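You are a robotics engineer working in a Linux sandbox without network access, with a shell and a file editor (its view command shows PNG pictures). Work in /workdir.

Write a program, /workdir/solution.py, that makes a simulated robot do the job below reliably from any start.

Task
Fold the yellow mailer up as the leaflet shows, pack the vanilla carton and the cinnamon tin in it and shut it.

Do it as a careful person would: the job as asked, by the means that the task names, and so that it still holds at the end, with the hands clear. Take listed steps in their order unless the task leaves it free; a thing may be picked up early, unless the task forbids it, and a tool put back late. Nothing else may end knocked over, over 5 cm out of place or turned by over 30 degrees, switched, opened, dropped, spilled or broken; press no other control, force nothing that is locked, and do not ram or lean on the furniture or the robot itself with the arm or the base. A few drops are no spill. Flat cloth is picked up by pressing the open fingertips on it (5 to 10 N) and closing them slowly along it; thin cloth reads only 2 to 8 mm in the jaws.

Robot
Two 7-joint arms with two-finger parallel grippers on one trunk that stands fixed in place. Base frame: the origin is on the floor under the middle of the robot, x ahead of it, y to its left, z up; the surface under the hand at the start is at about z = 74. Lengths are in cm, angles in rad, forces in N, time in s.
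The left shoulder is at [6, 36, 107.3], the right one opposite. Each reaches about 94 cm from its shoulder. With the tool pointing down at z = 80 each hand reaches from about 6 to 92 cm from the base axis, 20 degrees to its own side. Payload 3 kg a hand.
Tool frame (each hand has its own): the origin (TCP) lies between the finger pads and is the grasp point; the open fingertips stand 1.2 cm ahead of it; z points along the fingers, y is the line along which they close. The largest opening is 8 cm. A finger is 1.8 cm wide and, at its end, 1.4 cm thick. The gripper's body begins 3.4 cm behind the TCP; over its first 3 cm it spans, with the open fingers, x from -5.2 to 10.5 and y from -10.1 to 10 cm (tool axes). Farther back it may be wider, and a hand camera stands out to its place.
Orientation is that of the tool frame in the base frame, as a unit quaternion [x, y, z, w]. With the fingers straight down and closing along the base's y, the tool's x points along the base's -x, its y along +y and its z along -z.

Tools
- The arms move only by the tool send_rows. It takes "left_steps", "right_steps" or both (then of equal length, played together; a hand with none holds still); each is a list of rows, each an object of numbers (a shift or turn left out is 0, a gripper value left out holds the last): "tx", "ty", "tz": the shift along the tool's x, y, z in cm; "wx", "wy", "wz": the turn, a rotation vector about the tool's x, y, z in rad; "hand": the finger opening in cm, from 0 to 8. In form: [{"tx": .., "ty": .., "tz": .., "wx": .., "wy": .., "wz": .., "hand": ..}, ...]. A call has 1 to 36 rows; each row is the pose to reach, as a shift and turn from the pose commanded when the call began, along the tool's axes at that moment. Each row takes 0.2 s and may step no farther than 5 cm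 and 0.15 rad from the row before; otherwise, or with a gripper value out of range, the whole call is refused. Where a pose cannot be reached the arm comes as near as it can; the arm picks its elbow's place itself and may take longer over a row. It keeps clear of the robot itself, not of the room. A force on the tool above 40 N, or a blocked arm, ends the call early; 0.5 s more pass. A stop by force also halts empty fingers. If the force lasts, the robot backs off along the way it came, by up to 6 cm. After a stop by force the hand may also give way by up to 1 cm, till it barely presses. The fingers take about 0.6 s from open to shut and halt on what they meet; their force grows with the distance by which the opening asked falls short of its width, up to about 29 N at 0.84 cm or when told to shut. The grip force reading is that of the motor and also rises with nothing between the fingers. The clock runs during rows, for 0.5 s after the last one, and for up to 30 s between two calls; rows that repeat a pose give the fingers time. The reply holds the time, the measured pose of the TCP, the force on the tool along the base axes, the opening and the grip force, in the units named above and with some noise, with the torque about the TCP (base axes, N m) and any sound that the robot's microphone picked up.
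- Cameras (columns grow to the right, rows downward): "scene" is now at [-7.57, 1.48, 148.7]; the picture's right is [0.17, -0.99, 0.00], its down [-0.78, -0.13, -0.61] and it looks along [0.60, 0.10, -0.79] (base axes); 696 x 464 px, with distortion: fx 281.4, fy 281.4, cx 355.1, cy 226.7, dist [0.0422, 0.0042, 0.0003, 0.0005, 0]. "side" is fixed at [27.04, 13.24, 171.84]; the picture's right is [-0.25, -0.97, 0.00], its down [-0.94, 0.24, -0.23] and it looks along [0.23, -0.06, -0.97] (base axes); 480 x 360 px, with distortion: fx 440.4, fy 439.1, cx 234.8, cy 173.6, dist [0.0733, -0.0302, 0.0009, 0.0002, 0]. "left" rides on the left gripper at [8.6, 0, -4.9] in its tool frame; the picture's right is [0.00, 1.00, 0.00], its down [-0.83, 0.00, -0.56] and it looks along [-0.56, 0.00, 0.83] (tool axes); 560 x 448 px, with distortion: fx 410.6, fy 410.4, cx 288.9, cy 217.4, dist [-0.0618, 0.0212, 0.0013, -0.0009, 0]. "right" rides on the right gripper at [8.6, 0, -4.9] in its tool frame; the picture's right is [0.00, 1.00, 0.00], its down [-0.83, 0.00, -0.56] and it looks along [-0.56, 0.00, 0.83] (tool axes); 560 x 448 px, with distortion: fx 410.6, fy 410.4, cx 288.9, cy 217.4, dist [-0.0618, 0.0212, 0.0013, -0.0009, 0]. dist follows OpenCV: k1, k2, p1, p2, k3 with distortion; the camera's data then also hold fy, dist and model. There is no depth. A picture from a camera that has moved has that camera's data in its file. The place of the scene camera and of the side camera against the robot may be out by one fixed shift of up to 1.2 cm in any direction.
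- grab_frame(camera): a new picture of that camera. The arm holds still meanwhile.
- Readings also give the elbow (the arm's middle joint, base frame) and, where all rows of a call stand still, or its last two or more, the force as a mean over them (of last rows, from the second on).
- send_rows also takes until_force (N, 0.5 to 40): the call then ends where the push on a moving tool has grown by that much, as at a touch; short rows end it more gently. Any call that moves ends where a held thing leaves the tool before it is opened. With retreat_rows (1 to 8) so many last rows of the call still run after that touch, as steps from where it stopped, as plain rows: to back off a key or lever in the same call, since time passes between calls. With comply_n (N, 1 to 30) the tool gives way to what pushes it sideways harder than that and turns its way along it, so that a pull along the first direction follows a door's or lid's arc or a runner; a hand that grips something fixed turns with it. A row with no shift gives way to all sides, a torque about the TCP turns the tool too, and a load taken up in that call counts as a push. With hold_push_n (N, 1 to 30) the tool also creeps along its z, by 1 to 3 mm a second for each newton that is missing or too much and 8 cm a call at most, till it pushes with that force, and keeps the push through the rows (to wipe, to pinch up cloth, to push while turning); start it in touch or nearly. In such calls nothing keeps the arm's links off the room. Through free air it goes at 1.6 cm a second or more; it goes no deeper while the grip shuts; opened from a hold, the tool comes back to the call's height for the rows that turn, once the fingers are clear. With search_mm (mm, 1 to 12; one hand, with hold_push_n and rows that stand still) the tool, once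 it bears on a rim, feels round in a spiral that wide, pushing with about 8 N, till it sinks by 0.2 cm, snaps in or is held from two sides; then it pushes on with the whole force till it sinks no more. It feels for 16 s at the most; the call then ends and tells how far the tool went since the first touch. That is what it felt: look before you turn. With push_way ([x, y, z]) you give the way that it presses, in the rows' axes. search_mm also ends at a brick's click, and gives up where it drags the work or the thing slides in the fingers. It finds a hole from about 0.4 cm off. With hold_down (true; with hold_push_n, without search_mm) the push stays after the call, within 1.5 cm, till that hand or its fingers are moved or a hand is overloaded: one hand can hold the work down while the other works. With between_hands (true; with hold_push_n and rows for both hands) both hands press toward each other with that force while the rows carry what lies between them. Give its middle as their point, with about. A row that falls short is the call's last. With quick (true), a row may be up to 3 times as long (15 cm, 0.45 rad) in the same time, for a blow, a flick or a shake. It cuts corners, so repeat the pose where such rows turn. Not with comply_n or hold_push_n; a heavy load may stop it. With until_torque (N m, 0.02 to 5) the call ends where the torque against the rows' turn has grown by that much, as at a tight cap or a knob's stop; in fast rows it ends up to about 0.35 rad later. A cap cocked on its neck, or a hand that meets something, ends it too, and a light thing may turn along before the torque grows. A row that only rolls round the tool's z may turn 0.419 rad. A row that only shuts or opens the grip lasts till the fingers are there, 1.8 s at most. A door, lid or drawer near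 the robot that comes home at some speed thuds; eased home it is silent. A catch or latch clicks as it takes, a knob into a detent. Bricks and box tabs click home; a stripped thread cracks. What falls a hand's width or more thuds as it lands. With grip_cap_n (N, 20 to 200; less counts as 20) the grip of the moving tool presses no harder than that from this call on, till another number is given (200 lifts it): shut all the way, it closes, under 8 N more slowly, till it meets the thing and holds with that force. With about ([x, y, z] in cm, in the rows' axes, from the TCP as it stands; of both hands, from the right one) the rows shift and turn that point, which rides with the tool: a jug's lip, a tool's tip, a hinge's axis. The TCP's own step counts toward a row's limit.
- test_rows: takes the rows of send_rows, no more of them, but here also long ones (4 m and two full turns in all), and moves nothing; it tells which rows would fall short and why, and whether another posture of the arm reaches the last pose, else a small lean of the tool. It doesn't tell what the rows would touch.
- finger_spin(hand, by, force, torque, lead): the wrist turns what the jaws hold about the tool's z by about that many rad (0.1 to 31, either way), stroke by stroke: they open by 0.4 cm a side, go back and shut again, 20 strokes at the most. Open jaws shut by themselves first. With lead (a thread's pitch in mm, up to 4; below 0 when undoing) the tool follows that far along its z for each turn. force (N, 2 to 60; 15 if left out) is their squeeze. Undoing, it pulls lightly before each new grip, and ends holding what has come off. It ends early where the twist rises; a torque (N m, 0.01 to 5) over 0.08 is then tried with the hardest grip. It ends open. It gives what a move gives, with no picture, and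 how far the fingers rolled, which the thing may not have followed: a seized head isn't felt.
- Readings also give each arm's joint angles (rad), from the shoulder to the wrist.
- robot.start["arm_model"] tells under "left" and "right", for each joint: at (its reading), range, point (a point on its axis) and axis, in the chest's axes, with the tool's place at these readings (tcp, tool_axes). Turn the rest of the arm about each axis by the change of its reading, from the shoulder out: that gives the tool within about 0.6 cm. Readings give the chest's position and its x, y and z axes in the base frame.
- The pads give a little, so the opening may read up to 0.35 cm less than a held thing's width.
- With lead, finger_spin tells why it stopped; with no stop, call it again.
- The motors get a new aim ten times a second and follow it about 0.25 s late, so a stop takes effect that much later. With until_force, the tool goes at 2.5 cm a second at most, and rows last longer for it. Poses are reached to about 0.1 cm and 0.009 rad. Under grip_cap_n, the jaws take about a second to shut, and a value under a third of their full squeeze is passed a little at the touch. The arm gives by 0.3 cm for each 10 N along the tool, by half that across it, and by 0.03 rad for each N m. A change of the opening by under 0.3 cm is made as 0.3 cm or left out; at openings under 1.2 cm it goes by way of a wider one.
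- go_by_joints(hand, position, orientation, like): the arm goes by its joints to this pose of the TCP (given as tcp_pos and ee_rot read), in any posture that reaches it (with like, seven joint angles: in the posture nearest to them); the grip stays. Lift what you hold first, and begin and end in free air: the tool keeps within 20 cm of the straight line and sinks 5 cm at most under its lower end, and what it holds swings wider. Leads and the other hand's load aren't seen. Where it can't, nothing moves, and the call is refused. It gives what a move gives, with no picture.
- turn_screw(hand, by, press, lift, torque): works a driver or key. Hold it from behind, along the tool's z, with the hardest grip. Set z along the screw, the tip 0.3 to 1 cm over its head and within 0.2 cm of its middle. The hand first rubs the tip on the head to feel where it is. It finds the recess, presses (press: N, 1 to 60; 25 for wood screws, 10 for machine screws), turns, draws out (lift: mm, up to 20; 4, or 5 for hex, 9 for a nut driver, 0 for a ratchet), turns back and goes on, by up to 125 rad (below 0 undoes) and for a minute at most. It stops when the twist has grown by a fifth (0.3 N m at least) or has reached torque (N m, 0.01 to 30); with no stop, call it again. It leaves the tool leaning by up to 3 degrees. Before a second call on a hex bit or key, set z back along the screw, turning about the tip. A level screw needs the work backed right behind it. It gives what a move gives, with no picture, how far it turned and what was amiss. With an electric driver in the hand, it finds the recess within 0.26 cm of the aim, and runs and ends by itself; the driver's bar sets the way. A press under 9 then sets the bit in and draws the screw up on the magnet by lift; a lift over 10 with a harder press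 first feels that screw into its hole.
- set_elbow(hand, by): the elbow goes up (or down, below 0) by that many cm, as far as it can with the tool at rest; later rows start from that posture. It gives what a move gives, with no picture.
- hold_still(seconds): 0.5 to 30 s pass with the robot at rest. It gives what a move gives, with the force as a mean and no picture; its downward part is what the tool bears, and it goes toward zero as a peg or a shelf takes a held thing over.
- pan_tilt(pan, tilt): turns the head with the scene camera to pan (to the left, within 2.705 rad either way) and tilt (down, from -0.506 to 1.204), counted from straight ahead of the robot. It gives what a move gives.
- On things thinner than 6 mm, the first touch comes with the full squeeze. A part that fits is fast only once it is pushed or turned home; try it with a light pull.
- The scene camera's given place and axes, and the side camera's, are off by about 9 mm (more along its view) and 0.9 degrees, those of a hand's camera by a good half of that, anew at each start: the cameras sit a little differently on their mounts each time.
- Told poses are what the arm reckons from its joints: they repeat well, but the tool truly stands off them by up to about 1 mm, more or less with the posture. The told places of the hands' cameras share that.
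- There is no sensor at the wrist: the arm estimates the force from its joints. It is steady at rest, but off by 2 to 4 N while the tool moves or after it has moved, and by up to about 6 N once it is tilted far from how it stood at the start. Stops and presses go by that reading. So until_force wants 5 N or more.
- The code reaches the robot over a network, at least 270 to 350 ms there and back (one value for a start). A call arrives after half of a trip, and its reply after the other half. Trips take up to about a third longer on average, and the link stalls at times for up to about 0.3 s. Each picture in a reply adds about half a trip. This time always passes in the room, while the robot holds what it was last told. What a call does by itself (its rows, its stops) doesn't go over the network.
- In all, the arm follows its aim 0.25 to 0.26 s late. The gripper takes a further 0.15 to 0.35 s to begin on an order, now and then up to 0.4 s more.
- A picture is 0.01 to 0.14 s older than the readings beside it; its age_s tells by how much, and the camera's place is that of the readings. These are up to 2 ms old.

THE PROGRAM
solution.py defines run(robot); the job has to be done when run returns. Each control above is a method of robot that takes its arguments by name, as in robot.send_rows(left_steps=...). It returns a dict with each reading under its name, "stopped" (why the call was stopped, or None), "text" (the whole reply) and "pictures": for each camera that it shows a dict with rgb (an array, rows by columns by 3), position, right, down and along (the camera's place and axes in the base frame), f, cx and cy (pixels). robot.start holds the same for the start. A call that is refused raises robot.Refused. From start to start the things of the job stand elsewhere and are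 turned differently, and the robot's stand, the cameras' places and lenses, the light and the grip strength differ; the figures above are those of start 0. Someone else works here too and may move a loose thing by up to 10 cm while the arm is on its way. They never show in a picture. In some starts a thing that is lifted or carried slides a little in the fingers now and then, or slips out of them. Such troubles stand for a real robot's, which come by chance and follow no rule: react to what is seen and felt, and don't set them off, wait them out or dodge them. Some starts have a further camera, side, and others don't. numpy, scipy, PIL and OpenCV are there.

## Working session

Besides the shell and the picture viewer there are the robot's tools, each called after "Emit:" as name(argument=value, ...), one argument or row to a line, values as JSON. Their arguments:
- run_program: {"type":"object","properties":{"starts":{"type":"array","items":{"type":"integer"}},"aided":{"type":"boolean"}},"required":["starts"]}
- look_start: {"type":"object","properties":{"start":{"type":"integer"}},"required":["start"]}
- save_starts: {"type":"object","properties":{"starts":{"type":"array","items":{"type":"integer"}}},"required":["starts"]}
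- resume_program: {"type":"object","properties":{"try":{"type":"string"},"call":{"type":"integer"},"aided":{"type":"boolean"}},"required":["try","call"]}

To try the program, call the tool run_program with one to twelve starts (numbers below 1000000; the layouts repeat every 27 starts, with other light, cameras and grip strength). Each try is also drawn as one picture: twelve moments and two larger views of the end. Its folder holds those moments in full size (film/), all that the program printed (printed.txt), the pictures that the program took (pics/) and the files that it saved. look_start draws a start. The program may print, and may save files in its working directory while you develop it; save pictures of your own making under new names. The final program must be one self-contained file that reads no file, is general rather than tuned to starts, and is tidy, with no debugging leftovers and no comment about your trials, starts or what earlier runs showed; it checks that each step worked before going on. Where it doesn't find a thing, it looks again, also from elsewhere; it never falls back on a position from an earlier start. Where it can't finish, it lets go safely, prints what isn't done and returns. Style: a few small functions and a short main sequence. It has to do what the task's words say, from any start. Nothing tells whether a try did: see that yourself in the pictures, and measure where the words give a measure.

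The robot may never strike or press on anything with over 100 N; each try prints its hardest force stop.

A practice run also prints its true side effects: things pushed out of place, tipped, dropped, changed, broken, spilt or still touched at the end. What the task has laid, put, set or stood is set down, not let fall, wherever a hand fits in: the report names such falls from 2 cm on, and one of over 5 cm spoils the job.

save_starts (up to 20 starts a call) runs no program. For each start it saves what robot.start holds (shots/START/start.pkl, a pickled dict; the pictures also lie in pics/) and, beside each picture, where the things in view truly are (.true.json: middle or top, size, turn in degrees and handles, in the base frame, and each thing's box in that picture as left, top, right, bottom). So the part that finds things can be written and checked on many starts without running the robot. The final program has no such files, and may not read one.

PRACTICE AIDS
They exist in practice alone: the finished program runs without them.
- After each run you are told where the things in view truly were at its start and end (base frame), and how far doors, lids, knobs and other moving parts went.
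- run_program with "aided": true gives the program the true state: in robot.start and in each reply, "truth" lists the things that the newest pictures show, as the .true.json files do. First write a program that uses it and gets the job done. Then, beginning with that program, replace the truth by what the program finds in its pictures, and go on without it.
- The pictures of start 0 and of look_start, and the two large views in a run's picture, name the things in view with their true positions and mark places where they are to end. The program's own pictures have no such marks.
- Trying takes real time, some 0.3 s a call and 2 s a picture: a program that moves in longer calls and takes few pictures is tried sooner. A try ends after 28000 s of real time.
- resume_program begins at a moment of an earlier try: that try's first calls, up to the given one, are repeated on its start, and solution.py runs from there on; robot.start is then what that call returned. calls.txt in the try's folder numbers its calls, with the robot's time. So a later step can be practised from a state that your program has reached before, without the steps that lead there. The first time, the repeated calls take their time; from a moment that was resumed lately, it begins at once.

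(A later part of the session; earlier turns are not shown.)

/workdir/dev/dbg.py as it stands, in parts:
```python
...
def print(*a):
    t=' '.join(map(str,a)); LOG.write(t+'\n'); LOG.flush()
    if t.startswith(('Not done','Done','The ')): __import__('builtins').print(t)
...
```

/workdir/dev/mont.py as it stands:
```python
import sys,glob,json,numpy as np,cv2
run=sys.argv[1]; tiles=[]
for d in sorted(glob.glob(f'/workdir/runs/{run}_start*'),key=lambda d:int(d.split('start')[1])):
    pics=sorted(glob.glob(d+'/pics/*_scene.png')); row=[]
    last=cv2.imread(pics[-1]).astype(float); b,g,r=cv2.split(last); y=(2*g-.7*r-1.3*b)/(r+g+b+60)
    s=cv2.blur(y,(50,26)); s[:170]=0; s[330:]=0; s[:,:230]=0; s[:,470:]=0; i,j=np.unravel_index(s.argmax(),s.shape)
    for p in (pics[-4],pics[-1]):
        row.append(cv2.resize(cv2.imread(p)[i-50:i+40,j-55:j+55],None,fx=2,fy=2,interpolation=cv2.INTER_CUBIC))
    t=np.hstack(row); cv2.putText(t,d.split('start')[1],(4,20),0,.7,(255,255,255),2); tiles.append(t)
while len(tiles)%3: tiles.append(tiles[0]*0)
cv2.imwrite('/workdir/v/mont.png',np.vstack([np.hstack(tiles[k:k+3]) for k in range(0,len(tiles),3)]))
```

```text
truly, at the start (base frame, cm): yellow mailer middle [57.5, -4.8, 74.1], turned -16.0 degrees; vanilla carton middle [44.7, 21.7, 74.8], turned -180.0 degrees; yellow mailer inside top [57.6, -4.4, 74.3], turned -16.0 degrees; cinnamon tin middle [63.3, -25.4, 74.8], turned -137.0 degrees; yellow mailer left lid wing middle [52.5, 13.8, 74.1], turned to 0.0 degrees (shut 90.0, open 0.0); yellow mailer front wall middle [55.2, -12.8, 74.1], turned to 0.0 degrees (shut 90.0, open 0.0); yellow mailer left front ear middle [44.8, -9.8, 74.1], turned to -0.0 degrees (shut 90.0, open 0.0); yellow mailer tuck flap middle [64.1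, 18.6, 74.1], turned to -0.0 degrees (shut 90.0, open 0.0); yellow mailer lid middle [62.0, 11.1, 74.1], turned to -0.0 degrees (shut 90.0, open 0.0); yellow mailer left back ear middle [49.2, 6.0, 74.1], turned to 0.0 degrees (shut 90.0, open 0.0); yellow mailer left outer wall middle [46.1, -1.6, 74.1], turned to -0.0 degrees (shut 90.0, open 0.0); yellow mailer right front ear middle [65.7, -15.7, 74.1], turned to -0.0 degrees (shut 90.0, open 0.0); hinge pin middle [55.7, 41.5, 74.8], turned -90.0 degrees; yellow mailer left wall top middle [42.9, -0.7, 74.1], turned to 0.0 degrees (shut 90.0, open 0.0); heat dial middle [65.5, 38.5, 74.8], turned -90.0 degrees; yellow mailer back wall middle [59.7, 3.2, 74.1], turned to -0.0 degrees (shut 90.0, open 0.0)
truly, at the end (base frame, cm): yellow mailer middle [49.7, -1.9, 74.1], turned -89.0 degrees; vanilla carton middle [50.5, 0.9, 75.1], turned -178.0 degrees; yellow mailer inside top [50.1, -1.8, 74.3], turned -89.0 degrees; cinnamon tin middle [50.0, -5.2, 75.1], turned -177.0 degrees; heat dial middle [65.5, 38.5, 74.8], turned -90.0 degrees; hinge pin middle [55.7, 41.5, 74.8], turned -90.0 degrees; grater housing middle [62.5, -54.0, 79.0], turned -90.0 degrees; shredding drum middle [52.5, -54.5, 79.5], turned -90.0 degrees; drip tray middle [56.7, 51.0, 75.0], turned -90.0 degrees; overflow ring middle [72.0, 48.5, 74.5], turned -90.0 degrees; yellow dish middle [42.0, -54.0, 76.1], turned -90.0 degrees; yellow mailer right wall top middle [49.9, -10.4, 80.0], turned to 93.7 degrees (shut 90.0, open 0.0); grater column middle [43.5, -66.0, 77.7], turned -90.0 degrees; yellow mailer right back ear middle [52.9, -10.3, 76.9], turned to 89.5 degrees (shut 90.0, open 0.0); yellow mailer right outer wall middle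 [50.0, -10.7, 77.1], turned to 89.5 degrees (shut 90.0, open 0.0); yellow mailer right inner wall middle [49.9, -10.0, 77.1], turned to 85.5 degrees (shut 90.0, open 0.0)
truly, parts that move: yellow mailer left lid wing turns from 90 (shut) to 0 (open) degrees: 0 at the start, 0 to 172 on the way, 95.4 at the end; yellow mailer front wall turns from 90 (shut) to 0 (open) degrees: 0 at the start, -12.5 to 91.4 on the way, 89.3 at the end; yellow mailer left front ear turns from 90 (shut) to 0 (open) degrees: -0 at the start, -0.5 to 163.1 on the way, 89.5 at the end; yellow mailer tuck flap turns from 90 (shut) to 0 (open) degrees: -0 at the start, -0 to 116.5 on the way, 88.1 at the end; yellow mailer lid turns from 90 (shut) to 0 (open) degrees: -0 at the start, -0.8 to 91.4 on the way, 91.4 at the end; yellow mailer left back ear turns from 90 (shut) to 0 (open) degrees: 0 at the start, -0.3 to 160 on the way, 89.5 at the end; yellow mailer left outer wall turns from 90 (shut) to 0 (open) degrees: -0 at the start, -3.2 to 90.5 on the way, 89.5 at the end; yellow mailer right front ear turns from 90 (shut) to 0 (open) degrees: -0 at the start, -0 to 162.1 on the way, 89.5 at the end
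Done: the mailer is folded, packed and shut.

start 10816: the program ran to its end; ended at 796 s after 319 calls; force stops 0; side effects: none; picture: runs/088_start10816/film.png
truly, at the start (base frame, cm): yellow mailer middle [50.0, -2.5, 74.1], turned 23.0 degrees; vanilla carton middle [64.5, 25.5, 74.8], turned 53.0 degrees; yellow mailer inside top [49.8, -2.1, 74.3], turned 23.0 degrees; cinnamon tin middle [60.5, -23.5, 74.8], turned -45.0 degrees; yellow mailer right lid wing middle [52.5, 16.7, 74.1], turned to 0.0 degrees (shut 90.0, open 0.0); yellow mailer left front ear middle [43.2, -14.3, 74.1], turned to -0.0 degrees (shut 90.0, open 0.0); yellow mailer front wall middle [53.2, -10.1, 74.1], turned to 0.0 degrees (shut 90.0, open 0.0); yellow mailer right back ear middle [56.7, 9.4, 74.1], turned to 0.0 degrees (shut 90.0, open 0.0); yellow mailer left outer wall middle [39.1, -7.1, 74.1], turned to -0.0 degrees (shut 90.0, open 0.0); yellow mailer lid middle [43.5, 12.8, 74.1], turned to -0.0 degrees (shut 90.0, open 0.0); yellow mailer tuck flap middle [40.4, 19.9, 74.1], turned to -0.0 degrees (shut 90.0, open 0.0); yellow mailer left wall top middle [36.1, -8.4, 74.1], turned to -0.0 degrees (shut 90.0, open 0.0); yellow mailer left inner wall middle [33.1, -9.6, 74.1], turned to -0.0 degrees (shut 90.0, open 0.0); yellow mailer back wall middle [46.7, 5.2, 74.1], turned to -0.0 degrees (shut 90.0, open 0.0); yellow mailer right front ear middle [63.2, -5.8, 74.1], turned to -0.0 degrees (shut 90.0, open 0.0); yellow mailer right wall top middle [63.8, 3.5, 74.1], turned to 0.0 degrees (shut 90.0, open 0.0)
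truly, at the end (base frame, cm): yellow mailer middle [49.7, -2.0, 74.1], turned -90.0 degrees; vanilla carton middle [50.3, 1.1, 75.1], turned 180.0 degrees; yellow mailer inside top [50.1, -2.0, 74.3], turned -90.0 degrees; cinnamon tin middle [50.2, -5.2, 75.1], turned 0.0 degrees; grater housing middle [62.5, -49.0, 79.0], turned -90.0 degrees; shredding drum middle [52.5, -49.5, 79.5], turned -90.0 degrees; heat dial middle [65.5, 43.5, 74.8], turned -90.0 degrees; hinge pin middle [55.7, 46.5, 74.8], turned -90.0 degrees; drip tray middle [56.7, 56.0, 75.0], turned -90.0 degrees; overflow ring middle [72.0, 53.5, 74.5], turned -90.0 degrees; yellow dish middle [42.0, -49.0, 76.1], turned -90.0 degrees; grater column middle [43.5, -61.0, 77.7], turned -90.0 degrees; yellow mailer right wall top middle [49.8, -10.5, 80.0], turned to 93.8 degrees (shut 90.0, open 0.0); grater base middle [58.5, -68.0, 76.0], turned -90.0 degrees; yellow mailer right back ear middle [52.8, -10.5, 76.9], turned to 89.5 degrees (shut 90.0, open 0.0); yellow mailer right outer wall middle [49.8, -10.8, 77.1], turned to 89.6 degrees (shut 90.0, open 0.0)
truly, parts that move: yellow mailer right lid wing turns from 90 (shut) to 0 (open) degrees: 0 at the start, 0 to 172 on the way, 95.5 at the end; yellow mailer left front ear turns from 90 (shut) to 0 (open) degrees: -0 at the start, -1.3 to 165.3 on the way, 89.5 at the end; yellow mailer front wall turns from 90 (shut) to 0 (open) degrees: 0 at the start, -12.6 to 91.4 on the way, 89.3 at the end; yellow mailer right back ear turns from 90 (shut) to 0 (open) degrees: 0 at the start, 0 to 152.5 on the way, 89.5 at the end; yellow mailer left outer wall turns from 90 (shut) to 0 (open) degrees: -0 at the start, -2.7 to 90.4 on the way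, 89.5 at the end; yellow mailer lid turns from 90 (shut) to 0 (open) degrees: -0 at the start, -1.4 to 91.5 on the way, 91.5 at the end; yellow mailer tuck flap turns from 90 (shut) to 0 (open) degrees: -0 at the start, -0 to 115.8 on the way, 88.1 at the end; yellow mailer left wall top turns from 90 (shut) to 0 (open) degrees: -0 at the start, -0 to 99.2 on the way, 91.3 at the end
Done: the mailer is folded, packed and shut.

start 10817: the program ran to its end; ended at 707 s after 276 calls; force stops 0; side effects: none; picture: runs/088_start10817/film.png
truly, at the start (base frame, cm): yellow mailer middle [52.0, 3.0, 74.1], turned -115.0 degrees; vanilla carton middle [67.7, 26.1, 74.8], turned 8.0 degrees; yellow mailer inside top [52.4, 2.8, 74.3], turned -115.0 degrees; cinnamon tin middle [69.2, -25.2, 74.8], turned -102.0 degrees; yellow mailer left inner wall middle [59.9, 19.5, 74.1], turned to 0.0 degrees (shut 90.0, open 0.0); yellow mailer left wall top middle [58.5, 16.6, 74.1], turned to 0.0 degrees (shut 90.0, open 0.0); yellow mailer left outer wall middle [57.1, 13.6, 74.1], turned to -0.0 degrees (shut 90.0, open 0.0); shredding drum middle [57.5, -44.5, 79.5], turned -90.0 degrees; yellow mailer left front ear middle [49.2, 16.3, 74.1], turned to -0.0 degrees (shut 90.0, open 0.0); yellow mailer left back ear middle [64.1, 9.2, 74.1], turned to 0.0 degrees (shut 90.0, open 0.0); yellow mailer right back ear middle [54.7, -10.4, 74.1], turned to 0.0 degrees (shut 90.0, open 0.0); yellow mailer right inner wall middle [44.1, -13.6, 74.1], turned to 0.0 degrees (shut 90.0, open 0.0); yellow mailer right lid wing middle [62.7, -13.1, 74.1], turned to 0.0 degrees (shut 90.0, open 0.0); yellow mailer right wall top middle [45.5, -10.7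, 74.1], turned to 0.0 degrees (shut 90.0, open 0.0); grater housing middle [67.5, -44.0, 79.0], turned -90.0 degrees; yellow dish middle [47.0, -44.0, 76.1], turned -90.0 degrees
truly, at the end (base frame, cm): yellow mailer middle [49.7, -0.7, 74.1], turned -88.0 degrees; vanilla carton middle [50.5, 2.3, 75.1], turned 2.0 degrees; yellow mailer inside top [50.1, -0.7, 74.3], turned -88.0 degrees; cinnamon tin middle [50.2, -3.9, 75.1], turned -178.0 degrees; shredding drum middle [57.5, -44.5, 79.5], turned -90.0 degrees; grater housing middle [67.5, -44.0, 79.0], turned -90.0 degrees; hinge pin middle [60.7, 51.5, 74.8], turned -90.0 degrees; yellow dish middle [47.0, -44.0, 76.1], turned -90.0 degrees; heat dial middle [70.5, 48.5, 74.8], turned -90.0 degrees; grater column middle [48.5, -56.0, 77.7], turned -90.0 degrees; drip tray middle [61.7, 61.0, 75.0], turned -90.0 degrees; grater base middle [63.5, -63.0, 76.0], turned -90.0 degrees; overflow ring middle [77.0, 58.5, 74.5], turned -90.0 degrees; cheddar chunk middle [48.5, -65.0, 76.1], turned -90.0 degrees; yellow mailer right wall top middle [49.9, -9.2, 80.0], turned to 93.7 degrees (shut 90.0, open 0.0); yellow mailer right back ear middle [52.9, -9.1, 76.9], turned to 89.5 degrees (shut 90.0, open 0.0)
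truly, parts that move: yellow mailer left inner wall turns from 90 (shut) to 0 (open) degrees: 0 at the start, 0 to 108.2 on the way, 88.8 at the end; yellow mailer left wall top turns from 90 (shut) to 0 (open) degrees: 0 at the start, 0 to 99.4 on the way, 90.5 at the end; yellow mailer left outer wall turns from 90 (shut) to 0 (open) degrees: -0 at the start, -3.1 to 90.5 on the way, 89.5 at the end; yellow mailer left front ear turns from 90 (shut) to 0 (open) degrees: -0 at the start, -1.5 to 169.2 on the way, 89.5 at the end; yellow mailer left back ear turns from 90 (shut) to 0 (open) degrees: 0 at the start, -0.2 to 156.6 on the way, 89.5 at the end; yellow mailer right back ear turns from 90 (shut) to 0 (open) degrees: 0 at the start, 0 to 147.4 on the way, 89.5 at the end; yellow mailer right inner wall turns from 90 (shut) to 0 (open) degrees: 0 at the start, 0 to 109.7 on the way, 85.6 at the end; yellow mailer right lid wing turns from 90 (shut) to 0 (open) degrees: 0 at the start, -1 to 172 on the way, 94.8 at the end
Done: the mailer is folded, packed and shut.
```

```bash
cd /workdir; python3 dev/mont.py 088 | tail -1; python3 - <<'E'
import difflib
def L(r):
    rows=[l.split() for l in open(f'/workdir/runs/{r}/calls.txt') if l[0].isdigit()]
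    t=[float(x[1]) for x in rows]
    return [(int(x[0]),t[i],round(t[i]-t[i-1],1),x[3]) for i,x in enumerate(rows) if i]
a=L('088_start10812')[::-1]; b=L('088_start10814')[::-1]
# align from the end
j=0
for i,x in enumerate(a[:215]):
    y=b[j]
    if x[3]!=y[3] or abs(x[2]-y[2])>1.2: print(x,y)
    j+=1
    if i>0 and x[3]!=y[3]: break
E
```

```text
(272, 673.8, 7.8, 'send_rows') (277, 691.5, 3.5, 'send_rows')
(249, 602.0, 8.3, 'send_rows') (254, 621.1, 3.7, 'send_rows')
(201, 486.3, 1.3, 'send_rows') (206, 511.6, 4.3, 'send_rows')
(199, 480.6, 2.9, 'send_rows') (204, 503.9, 1.4, 'send_rows')
(197, 476.5, 1.3, 'send_rows') (202, 501.3, 3.1, 'send_rows')
(196, 475.2, 3.6, 'send_rows') (201, 498.2, 2.3, 'send_rows')
(192, 463.1, 4.3, 'send_rows') (197, 485.2, 2.6, 'send_rows')
(191, 458.8, 2.7, 'send_rows') (196, 482.6, 4.5, 'send_rows')
(187, 441.3, 5.3, 'send_rows') (192, 462.4, 1.2, 'go_by_joints')
```

View /workdir/v/mont.png

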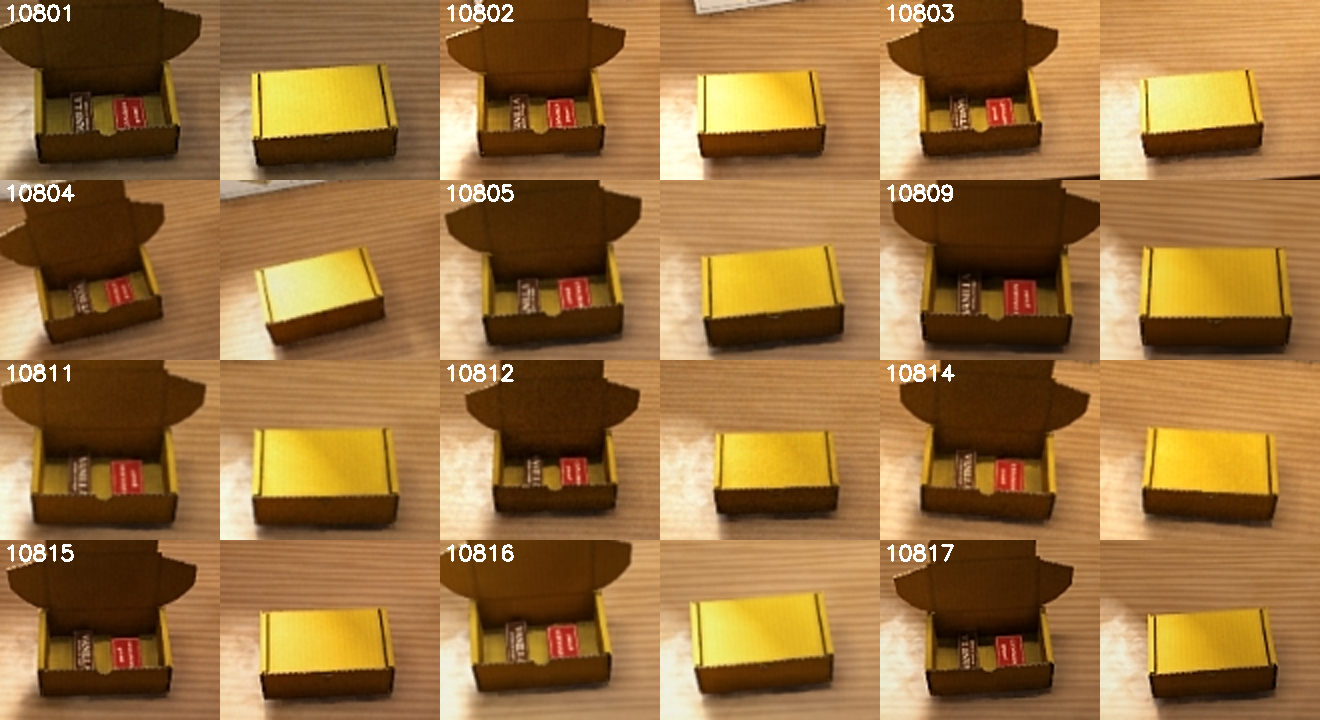

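```bash
cd /workdir; python3 - <<'E'
def L(r):
    rows=[l.split() for l in open(f'/workdir/runs/{r}/calls.txt') if l[0].isdigit()]
    t=[float(x[1]) for x in rows]
    return [(int(x[0]),round(t[i]-t[i-1],1),x[3][:2]) for i,x in enumerate(rows) if i]
print(L('088_start10812')[182:212]); print(L('088_start10814')[188:217])
E
```

```text
[(184, 2.0, 'se'), (185, 3.8, 'se'), (186, 1.2, 'go'), (187, 5.3, 'se'), (188, 5.3, 'se'), (189, 5.0, 'se'), (190, 4.5, 'se'), (191, 2.7, 'se'), (192, 4.3, 'se'), (193, 3.4, 'se'), (194, 2.9, 'se'), (195, 2.2, 'se'), (196, 3.6, 'se'), (197, 1.3, 'se'), (198, 1.2, 'se'), (199, 2.9, 'se'), (200, 4.4, 'se'), (201, 1.3, 'se'), (202, 2.8, 'se'), (203, 2.1, 'se'), (204, 2.6, 'se'), (205, 2.1, 'se'), (206, 1.9, 'go'), (207, 1.1, 'se'), (208, 1.8, 'se'), (209, 2.2, 'se'), (210, 2.9, 'se'), (211, 2.8, 'se'), (212, 3.2, 'se'), (213, 1.2, 'go')]
[(190, 1.9, 'se'), (191, 3.6, 'se'), (192, 1.2, 'go'), (193, 5.2, 'se'), (194, 5.4, 'se'), (195, 5.1, 'se'), (196, 4.5, 'se'), (197, 2.6, 'se'), (198, 4.3, 'se'), (199, 3.4, 'se'), (200, 3.0, 'se'), (201, 2.3, 'se'), (202, 3.1, 'se'), (203, 1.2, 'se'), (204, 1.4, 'se'), (205, 3.4, 'se'), (206, 4.3, 'se'), (207, 1.8, 'se'), (208, 2.1, 'se'), (209, 2.7, 'se'), (210, 2.2, 'se'), (211, 2.3, 'go'), (212, 1.1, 'se'), (213, 1.8, 'se'), (214, 2.3, 'se'), (215, 2.9, 'se'), (216, 2.8, 'se'), (217, 3.5, 'se'), (218, 1.3, 'go')]
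```

```bash
cd /workdir; cat > solution.py <<'E'
def run(robot):
    def show(s):
        print([l for l in s['text'].split('\n') if l.startswith(('t:','left_tcp','left_contact','left_gripper','left_ft','right_contact','stop','heard'))])
    show(robot.start)
E
```

```text
(no output)
```

Emit:
resume_program(
  try="088_start10812",
  call=200,
)

```text
start 10812: the program ran to its end; ended at 485 s after 0 calls; force stops 1, the hardest at 58 N; side effects: gift mailer front is still touched; gift mailer left side is still touched; gift mailer left inner is still touched; gift mailer left roll is still touched; picture: runs/089_start10812/film.png
truly, at the start (base frame, cm): yellow mailer middle [58.1, -1.9, 74.1], turned -82.0 degrees; vanilla carton middle [59.1, 27.4, 74.8], turned -146.0 degrees; yellow mailer inside top [58.5, -1.8, 74.3], turned -82.0 degrees; cinnamon tin middle [58.7, -29.8, 74.8], turned -165.0 degrees; yellow mailer right front ear middle [51.4, -13.7, 74.1], turned to -0.0 degrees (shut 90.0, open 0.0); yellow mailer right inner wall middle [60.5, -20.0, 74.1], turned to 0.0 degrees (shut 90.0, open 0.0); yellow mailer right wall top middle [60.1, -16.8, 74.1], turned to 0.0 degrees (shut 90.0, open 0.0); yellow mailer right outer wall middle [59.6, -13.6, 74.1], turned to -0.0 degrees (shut 90.0, open 0.0); yellow dish middle [52.0, -49.0, 76.1], turned -90.0 degrees; yellow mailer front wall middle [49.8, -3.0, 74.1], turned to 0.0 degrees (shut 90.0, open 0.0); shredding drum middle [62.5, -49.5, 79.5], turned -90.0 degrees; yellow mailer right back ear middle [67.6, -11.6, 74.1], turned to 0.0 degrees (shut 90.0, open 0.0); yellow mailer left inner wall middle [55.6, 16.3, 74.1], turned to 0.0 degrees (shut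 90.0, open 0.0); yellow mailer left wall top middle [56.1, 13.1, 74.1], turned to 0.0 degrees (shut 90.0, open 0.0); yellow mailer left outer wall middle [56.5, 9.8, 74.1], turned to -0.0 degrees (shut 90.0, open 0.0); yellow mailer left front ear middle [48.5, 7.8, 74.1], turned to -0.0 degrees (shut 90.0, open 0.0)
truly, at the end (base frame, cm): yellow mailer middle [54.9, -2.0, 74.2], turned -90.0 degrees; vanilla carton middle [76.9, 24.9, 74.8], turned 180.0 degrees; yellow mailer inside top [55.3, -2.0, 74.3], turned -90.0 degrees; cinnamon tin middle [76.7, -25.1, 74.8], turned -179.0 degrees; yellow mailer left outer wall middle [54.9, 6.9, 77.1], turned to 89.9 degrees (shut 90.0, open 0.0); yellow mailer left inner wall middle [54.9, 6.2, 77.2], turned to 93.8 degrees (shut 90.0, open 0.0); yellow mailer left front ear middle [51.9, 6.6, 77.0], turned to 89.5 degrees (shut 90.0, open 0.0); yellow mailer left wall top middle [54.9, 6.5, 80.1], turned to 86.7 degrees (shut 90.0, open 0.0); yellow mailer right front ear middle [51.8, -10.5, 77.0], turned to 89.5 degrees (shut 90.0, open 0.0); yellow mailer left back ear middle [58.0, 6.5, 77.0], turned to 89.5 degrees (shut 90.0, open 0.0); yellow mailer right inner wall middle [54.8, -10.1, 77.2], turned to 93.6 degrees (shut 90.0, open 0.0); yellow mailer right wall top middle [54.8, -10.5, 80.1], turned to 85.6 degrees (shut 90.0, open 0.0); yellow mailer right outer wall middle [54.8, -10.8, 77.1], turned to 89.5 degrees (shut 90.0, open 0.0); yellow mailer front wall middle [49.5, -1.9, 77.1], turned to 89.9 degrees (shut 90.0, open 0.0); yellow mailer right back ear middle [57.9, -10.5, 77.0], turned to 89.5 degrees (shut 90.0, open 0.0); yellow mailer back wall middle [60.3, -2.0, 77.1], turned to 89.2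 degrees (shut 90.0, open 0.0)
truly, parts that move: yellow mailer right front ear turns from 90 (shut) to 0 (open) degrees: -0 at the start, -0 to 161.9 on the way, 89.5 at the end; yellow mailer right inner wall turns from 90 (shut) to 0 (open) degrees: 0 at the start, 0 to 109.1 on the way, 93.6 at the end; yellow mailer right wall top turns from 90 (shut) to 0 (open) degrees: 0 at the start, 0 to 99.1 on the way, 85.6 at the end; yellow mailer right outer wall turns from 90 (shut) to 0 (open) degrees: -0 at the start, -2.7 to 90.4 on the way, 89.5 at the end; yellow mailer front wall turns from 90 (shut) to 0 (open) degrees: 0 at the start, -11.9 to 91.2 on the way, 89.9 at the end; yellow mailer right back ear turns from 90 (shut) to 0 (open) degrees: 0 at the start, 0 to 153.1 on the way, 89.5 at the end; yellow mailer left inner wall turns from 90 (shut) to 0 (open) degrees: 0 at the start, 0 to 108.9 on the way, 93.8 at the end; yellow mailer left wall top turns from 90 (shut) to 0 (open) degrees: 0 at the start, 0 to 99.2 on the way, 86.7 at the end
['t: 485.0', 'left_tcp_pos: [54.28, 6.54, 76.8]', 'left_contact_force: [-0.7, 0.2, 1.1]', 'left_ft_torque: [-0.06, 0.14, 0.09]', 'left_gripper_width: 0.93', 'left_gripper_force: 26.6', 'right_contact_force: [-1.2, 1.2, -0.6]', 'heard: click, click', 'stops so far: 1, the hardest at 58 N', 'stopped in row 17 (left hand): the force on the tool passed its limit at 58 N (the readings are from after the stop); the commanded pose is now the measured one']
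```

Emit:
resume_program(
  try="088_start10812",
  call=201,
)

```text
start 10812: the program ran to its end; ended at 486 s after 0 calls; force stops 1, the hardest at 58 N; side effects: gift mailer front is still touched; gift mailer left side is still touched; gift mailer left inner is still touched; gift mailer left roll is still touched; picture: runs/090_start10812/film.png
truly, at the start (base frame, cm): yellow mailer middle [58.1, -1.9, 74.1], turned -82.0 degrees; vanilla carton middle [59.1, 27.4, 74.8], turned -146.0 degrees; yellow mailer inside top [58.5, -1.8, 74.3], turned -82.0 degrees; cinnamon tin middle [58.7, -29.8, 74.8], turned -165.0 degrees; yellow mailer right front ear middle [51.4, -13.7, 74.1], turned to -0.0 degrees (shut 90.0, open 0.0); yellow mailer right inner wall middle [60.5, -20.0, 74.1], turned to 0.0 degrees (shut 90.0, open 0.0); yellow mailer right wall top middle [60.1, -16.8, 74.1], turned to 0.0 degrees (shut 90.0, open 0.0); yellow mailer right outer wall middle [59.6, -13.6, 74.1], turned to -0.0 degrees (shut 90.0, open 0.0); yellow dish middle [52.0, -49.0, 76.1], turned -90.0 degrees; yellow mailer front wall middle [49.8, -3.0, 74.1], turned to 0.0 degrees (shut 90.0, open 0.0); shredding drum middle [62.5, -49.5, 79.5], turned -90.0 degrees; yellow mailer right back ear middle [67.6, -11.6, 74.1], turned to 0.0 degrees (shut 90.0, open 0.0); yellow mailer left inner wall middle [55.6, 16.3, 74.1], turned to 0.0 degrees (shut 90.0, open 0.0); yellow mailer left wall top middle [56.1, 13.1, 74.1], turned to 0.0 degrees (shut 90.0, open 0.0); yellow mailer left outer wall middle [56.5, 9.8, 74.1], turned to -0.0 degrees (shut 90.0, open 0.0); yellow mailer left front ear middle [48.5, 7.8, 74.1], turned to -0.0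 degrees (shut 90.0, open 0.0)
truly, at the end (base frame, cm): yellow mailer middle [54.9, -2.0, 74.1], turned -90.0 degrees; vanilla carton middle [76.9, 24.9, 74.8], turned 180.0 degrees; yellow mailer inside top [55.3, -2.0, 74.3], turned -90.0 degrees; cinnamon tin middle [76.7, -25.1, 74.8], turned -179.0 degrees; yellow mailer left outer wall middle [54.9, 6.8, 77.1], turned to 90.3 degrees (shut 90.0, open 0.0); yellow mailer left inner wall middle [54.9, 6.2, 77.2], turned to 93.7 degrees (shut 90.0, open 0.0); yellow mailer left front ear middle [51.9, 6.5, 77.0], turned to 89.8 degrees (shut 90.0, open 0.0); yellow mailer left wall top middle [54.9, 6.5, 80.1], turned to 86.7 degrees (shut 90.0, open 0.0); yellow mailer right outer wall middle [54.8, -10.8, 77.1], turned to 89.5 degrees (shut 90.0, open 0.0); yellow mailer front wall middle [49.5, -2.0, 77.1], turned to 89.9 degrees (shut 90.0, open 0.0); yellow mailer back wall middle [60.3, -2.0, 77.1], turned to 89.2 degrees (shut 90.0, open 0.0); yellow mailer left lid wing middle [60.5, 7.8, 85.3], turned to 0.8 degrees (shut 90.0, open 0.0); yellow mailer right lid wing middle [60.4, -11.9, 85.3], turned to 1.4 degrees (shut 90.0, open 0.0); yellow mailer lid middle [60.5, -2.0, 85.3], turned to -0.2 degrees (shut 90.0, open 0.0); yellow mailer tuck flap middle [60.6, -2.0, 93.1], turned to -0.0 degrees (shut 90.0, open 0.0); yellow dish middle [52.0, -49.0, 76.1], turned -90.0 degrees
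truly, parts that move: yellow mailer right front ear turns from 90 (shut) to 0 (open) degrees: -0 at the start, -0 to -0 on the way, -0 at the end; yellow mailer right inner wall turns from 90 (shut) to 0 (open) degrees: 0 at the start, 0 to 0 on the way, 0 at the end; yellow mailer right wall top turns from 90 (shut) to 0 (open) degrees: 0 at the start, 0 to 0 on the way, 0 at the end; yellow mailer right outer wall turns from 90 (shut) to 0 (open) degrees: -0 at the start, -0 to 89.5 on the way, 89.5 at the end; yellow mailer front wall turns from 90 (shut) to 0 (open) degrees: 0 at the start, 0 to 89.9 on the way, 89.9 at the end; yellow mailer right back ear turns from 90 (shut) to 0 (open) degrees: 0 at the start, 0 to 0 on the way, 0 at the end; yellow mailer left inner wall turns from 90 (shut) to 0 (open) degrees: 0 at the start, 0 to 93.8 on the way, 93.7 at the end; yellow mailer left wall top turns from 90 (shut) to 0 (open) degrees: 0 at the start, 0 to 86.7 on the way, 86.7 at the end
['t: 486.3', 'left_tcp_pos: [54.28, 6.52, 76.79]', 'left_contact_force: [-3.1, 5.0, 15.0]', 'left_ft_torque: [0.08, -0.01, 0.02]', 'left_gripper_width: 0.96', 'left_gripper_force: 12.5', 'right_contact_force: [-0.1, -1.3, 0.5]', 'stops so far: 1, the hardest at 58 N']
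```

```bash
cd /workdir; cp dev/final_v4.py solution.py; grep -h "pressed" runs/0[67]*/log.txt runs/08*/log.txt | grep -o "L .*" | awk '{split($2,a,","); split($5,b,","); if ($3>0.5 && $3<1.2) print "L",a[2],a[3]; else if ($6>0.5&&$6<1.2) print "R",b[2],b[3]}' | tr '\n' ';'
```

```text
L 9 22;L 8 21;L 8 17;R 0 19;R 0 17;R 1 16;L 9 20;R -6 18;L 6 15;R -1 14;L 10 18;R 0 20;L 7 16;R 0 13;L 8 18;R 0 15;L 7 21;R -5 18;L 8 17;R -5 16;L 5 16;R -4 15;L 8 20;R 0 20;L 9 14;R -6 18;L 3 18;R -4 12;L 6 17;R -7 14;L 1 17;R 1 16;L 8 20;
```

```bash
cd /workdir; cmp solution.py dev/final_v4.py && echo same
```

```text
same
```

Emit:
run_program(
  starts=[10800,10806,10807,10808,10810,10813,10818,10819,10821,10822,10825,10826],
)

```text
start 10800: the program ran to its end; ended at 804 s after 323 calls; force stops 1, the hardest at 40 N; side effects: none; picture: runs/091_start10800/film.png
truly, at the start (base frame, cm): yellow mailer middle [48.8, 6.6, 74.1], turned -48.0 degrees; vanilla carton middle [51.8, 36.4, 74.8], turned 83.0 degrees; yellow mailer inside top [49.1, 6.9, 74.3], turned -48.0 degrees; cinnamon tin middle [51.8, -21.0, 74.8], turned 1.0 degrees; yellow mailer right front ear middle [49.9, -6.9, 74.1], turned to -0.0 degrees (shut 90.0, open 0.0); yellow mailer right wall top middle [58.9, -4.6, 74.1], turned to 0.0 degrees (shut 90.0, open 0.0); yellow mailer right inner wall middle [61.0, -7.0, 74.1], turned to 0.0 degrees (shut 90.0, open 0.0); yellow mailer right outer wall middle [56.7, -2.1, 74.1], turned to -0.0 degrees (shut 90.0, open 0.0); yellow mailer right back ear middle [62.1, 4.1, 74.1], turned to 0.0 degrees (shut 90.0, open 0.0); yellow mailer left lid wing middle [54.5, 25.1, 74.1], turned to 0.0 degrees (shut 90.0, open 0.0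); yellow mailer front wall middle [42.6, 1.1, 74.1], turned to 0.0 degrees (shut 90.0, open 0.0); yellow mailer tuck flap middle [66.9, 23.0, 74.1], turned to -0.0 degrees (shut 90.0, open 0.0); yellow mailer lid middle [61.1, 17.7, 74.1], turned to -0.0 degrees (shut 90.0, open 0.0); yellow mailer left back ear middle [47.6, 20.2, 74.1], turned to 0.0 degrees (shut 90.0, open 0.0); grater housing middle [57.5, -34.0, 79.0], turned -90.0 degrees; yellow mailer back wall middle [55.0, 12.2, 74.1], turned to -0.0 degrees (shut 90.0, open 0.0)
truly, at the end (base frame, cm): yellow mailer middle [46.2, 9.2, 74.1], turned -85.0 degrees; vanilla carton middle [46.4, 12.4, 75.1], turned -174.0 degrees; yellow mailer inside top [46.6, 9.2, 74.3], turned -85.0 degrees; grater housing middle [57.5, -34.0, 79.0], turned -90.0 degrees; shredding drum middle [47.5, -34.5, 79.5], turned -90.0 degrees; leaflet middle [77.4, -53.0, 87.3], turned -90.0 degrees; grater base middle [53.5, -53.0, 76.0], turned -90.0 degrees; heat dial middle [60.5, 58.5, 74.8], turned -90.0 degrees; grater column middle [38.5, -46.0, 77.7], turned -90.0 degrees; yellow mailer left wall top middle [45.4, 17.7, 80.0], turned to 92.4 degrees (shut 90.0, open 0.0); yellow dish middle [37.0, -34.0, 76.1], turned -90.0 degrees; yellow mailer left back ear middle [48.4, 17.9, 76.9], turned to 89.5 degrees (shut 90.0, open 0.0); hinge pin middle [50.7, 61.5, 74.8], turned -90.0 degrees; yellow mailer left outer wall middle [45.4, 18.0, 77.1], turned to 89.5 degrees (shut 90.0, open 0.0); leaflet middle [84.6, 21.4, 87.3], turned -97.0 degrees; yellow mailer left inner wall middle [45.5, 17.3, 77.1], turned to 86.9 degrees (shut 90.0, open 0.0)
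truly, parts that move: yellow mailer right front ear turns from 90 (shut) to 0 (open) degrees: -0 at the start, -0 to 164.8 on the way, 89.5 at the end; yellow mailer right wall top turns from 90 (shut) to 0 (open) degrees: 0 at the start, 0 to 98.9 on the way, 93.7 at the end; yellow mailer right inner wall turns from 90 (shut) to 0 (open) degrees: 0 at the start, 0 to 109.9 on the way, 85.6 at the end; yellow mailer right outer wall turns from 90 (shut) to 0 (open) degrees: -0 at the start, -2.6 to 90.4 on the way, 89.6 at the end; yellow mailer right back ear turns from 90 (shut) to 0 (open) degrees: 0 at the start, 0 to 150.9 on the way, 89.5 at the end; yellow mailer left lid wing turns from 90 (shut) to 0 (open) degrees: 0 at the start, 0 to 172 on the way, 95.8 at the end; yellow mailer front wall turns from 90 (shut) to 0 (open) degrees: 0 at the start, -13.3 to 91.4 on the way, 89.3 at the end; yellow mailer tuck flap turns from 90 (shut) to 0 (open) degrees: -0 at the start, -0 to 115.8 on the way, 88.1 at the end
Done: the mailer is folded, packed and shut.

start 10806: the program ran to its end; ended at 888 s after 367 calls; force stops 0; side effects: none; picture: runs/091_start10806/film.png
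truly, at the start (base frame, cm): yellow mailer middle [56.0, -10.7, 74.1], turned 97.0 degrees; vanilla carton middle [51.0, 18.1, 74.8], turned -111.0 degrees; yellow mailer inside top [55.6, -10.8, 74.3], turned 97.0 degrees; cinnamon tin middle [40.4, -31.4, 74.8], turned 118.0 degrees; shredding drum middle [52.5, -44.5, 79.5], turned -90.0 degrees; grater housing middle [62.5, -44.0, 79.0], turned -90.0 degrees; yellow mailer right inner wall middle [53.7, 7.5, 74.1], turned to 0.0 degrees (shut 90.0, open 0.0); yellow mailer right wall top middle [54.1, 4.3, 74.1], turned to 0.0 degrees (shut 90.0, open 0.0); yellow mailer left inner wall middle [58.2, -28.9, 74.1], turned to 0.0 degrees (shut 90.0, open 0.0); yellow mailer right outer wall middle [54.5, 1.0, 74.1], turned to -0.0 degrees (shut 90.0, open 0.0); yellow mailer left wall top middle [57.8, -25.7, 74.1], turned to 0.0 degrees (shut 90.0, open 0.0); yellow mailer right front ear middle [62.8, 1.1, 74.1], turned to -0.0 degrees (shut 90.0, open 0.0); yellow mailer right back ear middle [46.5, -0.9, 74.1], turned to 0.0 degrees (shut 90.0, open 0.0); yellow mailer left outer wall middle [57.4, -22.4, 74.1], turned to -0.0 degrees (shut 90.0, open 0.0); yellow dish middle [42.0, -44.0, 76.1], turned -90.0 degrees; yellow mailer left back ear middle [49.2, -22.5, 74.1], turned to 0.0 degrees (shut 90.0, open 0.0)
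truly, at the end (base frame, cm): yellow mailer middle [45.7, -0.7, 74.1], turned -89.0 degrees; vanilla carton middle [46.5, 2.4, 75.1], turned 3.0 degrees; yellow mailer inside top [46.1, -0.7, 74.3], turned -89.0 degrees; cinnamon tin middle [46.5, -3.9, 75.1], turned 3.0 degrees; grater housing middle [62.5, -44.0, 79.0], turned -90.0 degrees; shredding drum middle [52.5, -44.5, 79.5], turned -90.0 degrees; heat dial middle [65.5, 48.5, 74.8], turned -90.0 degrees; hinge pin middle [55.7, 51.5, 74.8], turned -90.0 degrees; yellow dish middle [42.0, -44.0, 76.1], turned -90.0 degrees; grater column middle [43.5, -56.0, 77.7], turned -90.0 degrees; drip tray middle [56.7, 61.0, 75.0], turned -90.0 degrees; overflow ring middle [72.0, 58.5, 74.5], turned -90.0 degrees; grater base middle [58.5, -63.0, 76.0], turned -90.0 degrees; leaflet middle [82.4, -63.0, 87.3], turned -90.0 degrees; cheddar chunk middle [43.5, -65.0, 76.1], turned -90.0 degrees; yellow mailer right wall top middle [45.9, -9.2, 80.0], turned to 93.7 degrees (shut 90.0, open 0.0)
truly, parts that move: yellow mailer right inner wall turns from 90 (shut) to 0 (open) degrees: 0 at the start, 0 to 109.9 on the way, 85.6 at the end; yellow mailer right wall top turns from 90 (shut) to 0 (open) degrees: 0 at the start, 0 to 98.2 on the way, 93.7 at the end; yellow mailer left inner wall turns from 90 (shut) to 0 (open) degrees: 0 at the start, 0 to 107.7 on the way, 87.2 at the end; yellow mailer right outer wall turns from 90 (shut) to 0 (open) degrees: -0 at the start, -2.7 to 90.4 on the way, 89.6 at the end; yellow mailer left wall top turns from 90 (shut) to 0 (open) degrees: 0 at the start, 0 to 99.3 on the way, 92.1 at the end; yellow mailer right front ear turns from 90 (shut) to 0 (open) degrees: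 -0 at the start, -0 to 163 on the way, 89.5 at the end; yellow mailer right back ear turns from 90 (shut) to 0 (open) degrees: 0 at the start, 0 to 147.2 on the way, 89.5 at the end; yellow mailer left outer wall turns from 90 (shut) to 0 (open) degrees: -0 at the start, -2.8 to 90.4 on the way, 89.5 at the end
Done: the mailer is folded, packed and shut.

start 10807: the program ran to its end; ended at 764 s after 319 calls; force stops 0; side effects: none; picture: runs/091_start10807/film.png
truly, at the start (base frame, cm): yellow mailer middle [57.0, 0.5, 74.1], turned -120.0 degrees; vanilla carton middle [76.5, 17.2, 74.8], turned -74.0 degrees; yellow mailer inside top [57.3, 0.3, 74.3], turned -120.0 degrees; cinnamon tin middle [74.8, -32.4, 74.8], turned -144.0 degrees; feed chute middle [48.5, -74.0, 77.0], turned -90.0 degrees; cheddar chunk middle [48.5, -65.0, 76.1], turned -90.0 degrees; yellow mailer left front ear middle [55.2, 14.0, 74.1], turned to -0.0 degrees (shut 90.0, open 0.0); yellow mailer left inner wall middle [66.0, 16.4, 74.1], turned to 0.0 degrees (shut 90.0, open 0.0); grater column middle [48.5, -56.0, 77.7], turned -90.0 degrees; yellow mailer left wall top middle [64.4, 13.6, 74.1], turned to 0.0 degrees (shut 90.0, open 0.0); yellow mailer left outer wall middle [62.8, 10.7, 74.1], turned to -0.0 degrees (shut 90.0, open 0.0); yellow mailer front wall middle [49.7, 4.6, 74.1], turned to 0.0 degrees (shut 90.0, open 0.0); grater base middle [63.5, -63.0, 76.0], turned -90.0 degrees; yellow mailer left back ear middle [69.5, 5.9, 74.1], turned to 0.0 degrees (shut 90.0, open 0.0); hinge pin middle [60.7, 51.5, 74.8], turned -90.0 degrees; heat dial middle [70.5, 48.5, 74.8], turned -90.0 degrees
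truly, at the end (base frame, cm): yellow mailer middle [49.8, -0.7, 74.1], turned -89.0 degrees; vanilla carton middle [50.7, 2.4, 75.1], turned 1.0 degrees; yellow mailer inside top [50.2, -0.7, 74.3], turned -89.0 degrees; cinnamon tin middle [50.2, -3.9, 75.1], turned -178.0 degrees; shredding drum middle [57.5, -44.5, 79.5], turned -90.0 degrees; grater housing middle [67.5, -44.0, 79.0], turned -90.0 degrees; hinge pin middle [60.7, 51.5, 74.8], turned -90.0 degrees; yellow dish middle [47.0, -44.0, 76.1], turned -90.0 degrees; heat dial middle [70.5, 48.5, 74.8], turned -90.0 degrees; grater column middle [48.5, -56.0, 77.7], turned -90.0 degrees; drip tray middle [61.7, 61.0, 75.0], turned -90.0 degrees; grater base middle [63.5, -63.0, 76.0], turned -90.0 degrees; overflow ring middle [77.0, 58.5, 74.5], turned -90.0 degrees; cheddar chunk middle [48.5, -65.0, 76.1], turned -90.0 degrees; yellow mailer right wall top middle [50.1, -9.2, 80.0], turned to 93.7 degrees (shut 90.0, open 0.0); yellow mailer right back ear middle [53.0, -9.1, 76.9], turned to 89.5 degrees (shut 90.0, open 0.0)
truly, parts that move: yellow mailer left front ear turns from 90 (shut) to 0 (open) degrees: -0 at the start, -1.5 to 165.1 on the way, 89.5 at the end; yellow mailer left inner wall turns from 90 (shut) to 0 (open) degrees: 0 at the start, 0 to 110.2 on the way, 87.5 at the end; yellow mailer left wall top turns from 90 (shut) to 0 (open) degrees: 0 at the start, 0 to 99.4 on the way, 91.8 at the end; yellow mailer left outer wall turns from 90 (shut) to 0 (open) degrees: -0 at the start, -2.6 to 90.4 on the way, 89.5 at the end; yellow mailer front wall turns from 90 (shut) to 0 (open) degrees: 0 at the start, -11.3 to 91.1 on the way, 89.2 at the end; yellow mailer left back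 ear turns from 90 (shut) to 0 (open) degrees: 0 at the start, -0.2 to 158 on the way, 89.5 at the end; yellow mailer right lid wing turns from 90 (shut) to 0 (open) degrees: 0 at the start, 0 to 172 on the way, 95 at the end; yellow mailer right front ear turns from 90 (shut) to 0 (open) degrees: -0 at the start, -0 to 161.8 on the way, 89.5 at the end
Done: the mailer is folded, packed and shut.

start 10808: the program ran to its end; ended at 491 s after 195 calls; force stops 2, the hardest at 46 N; side effects: none; picture: runs/091_start10808/film.png
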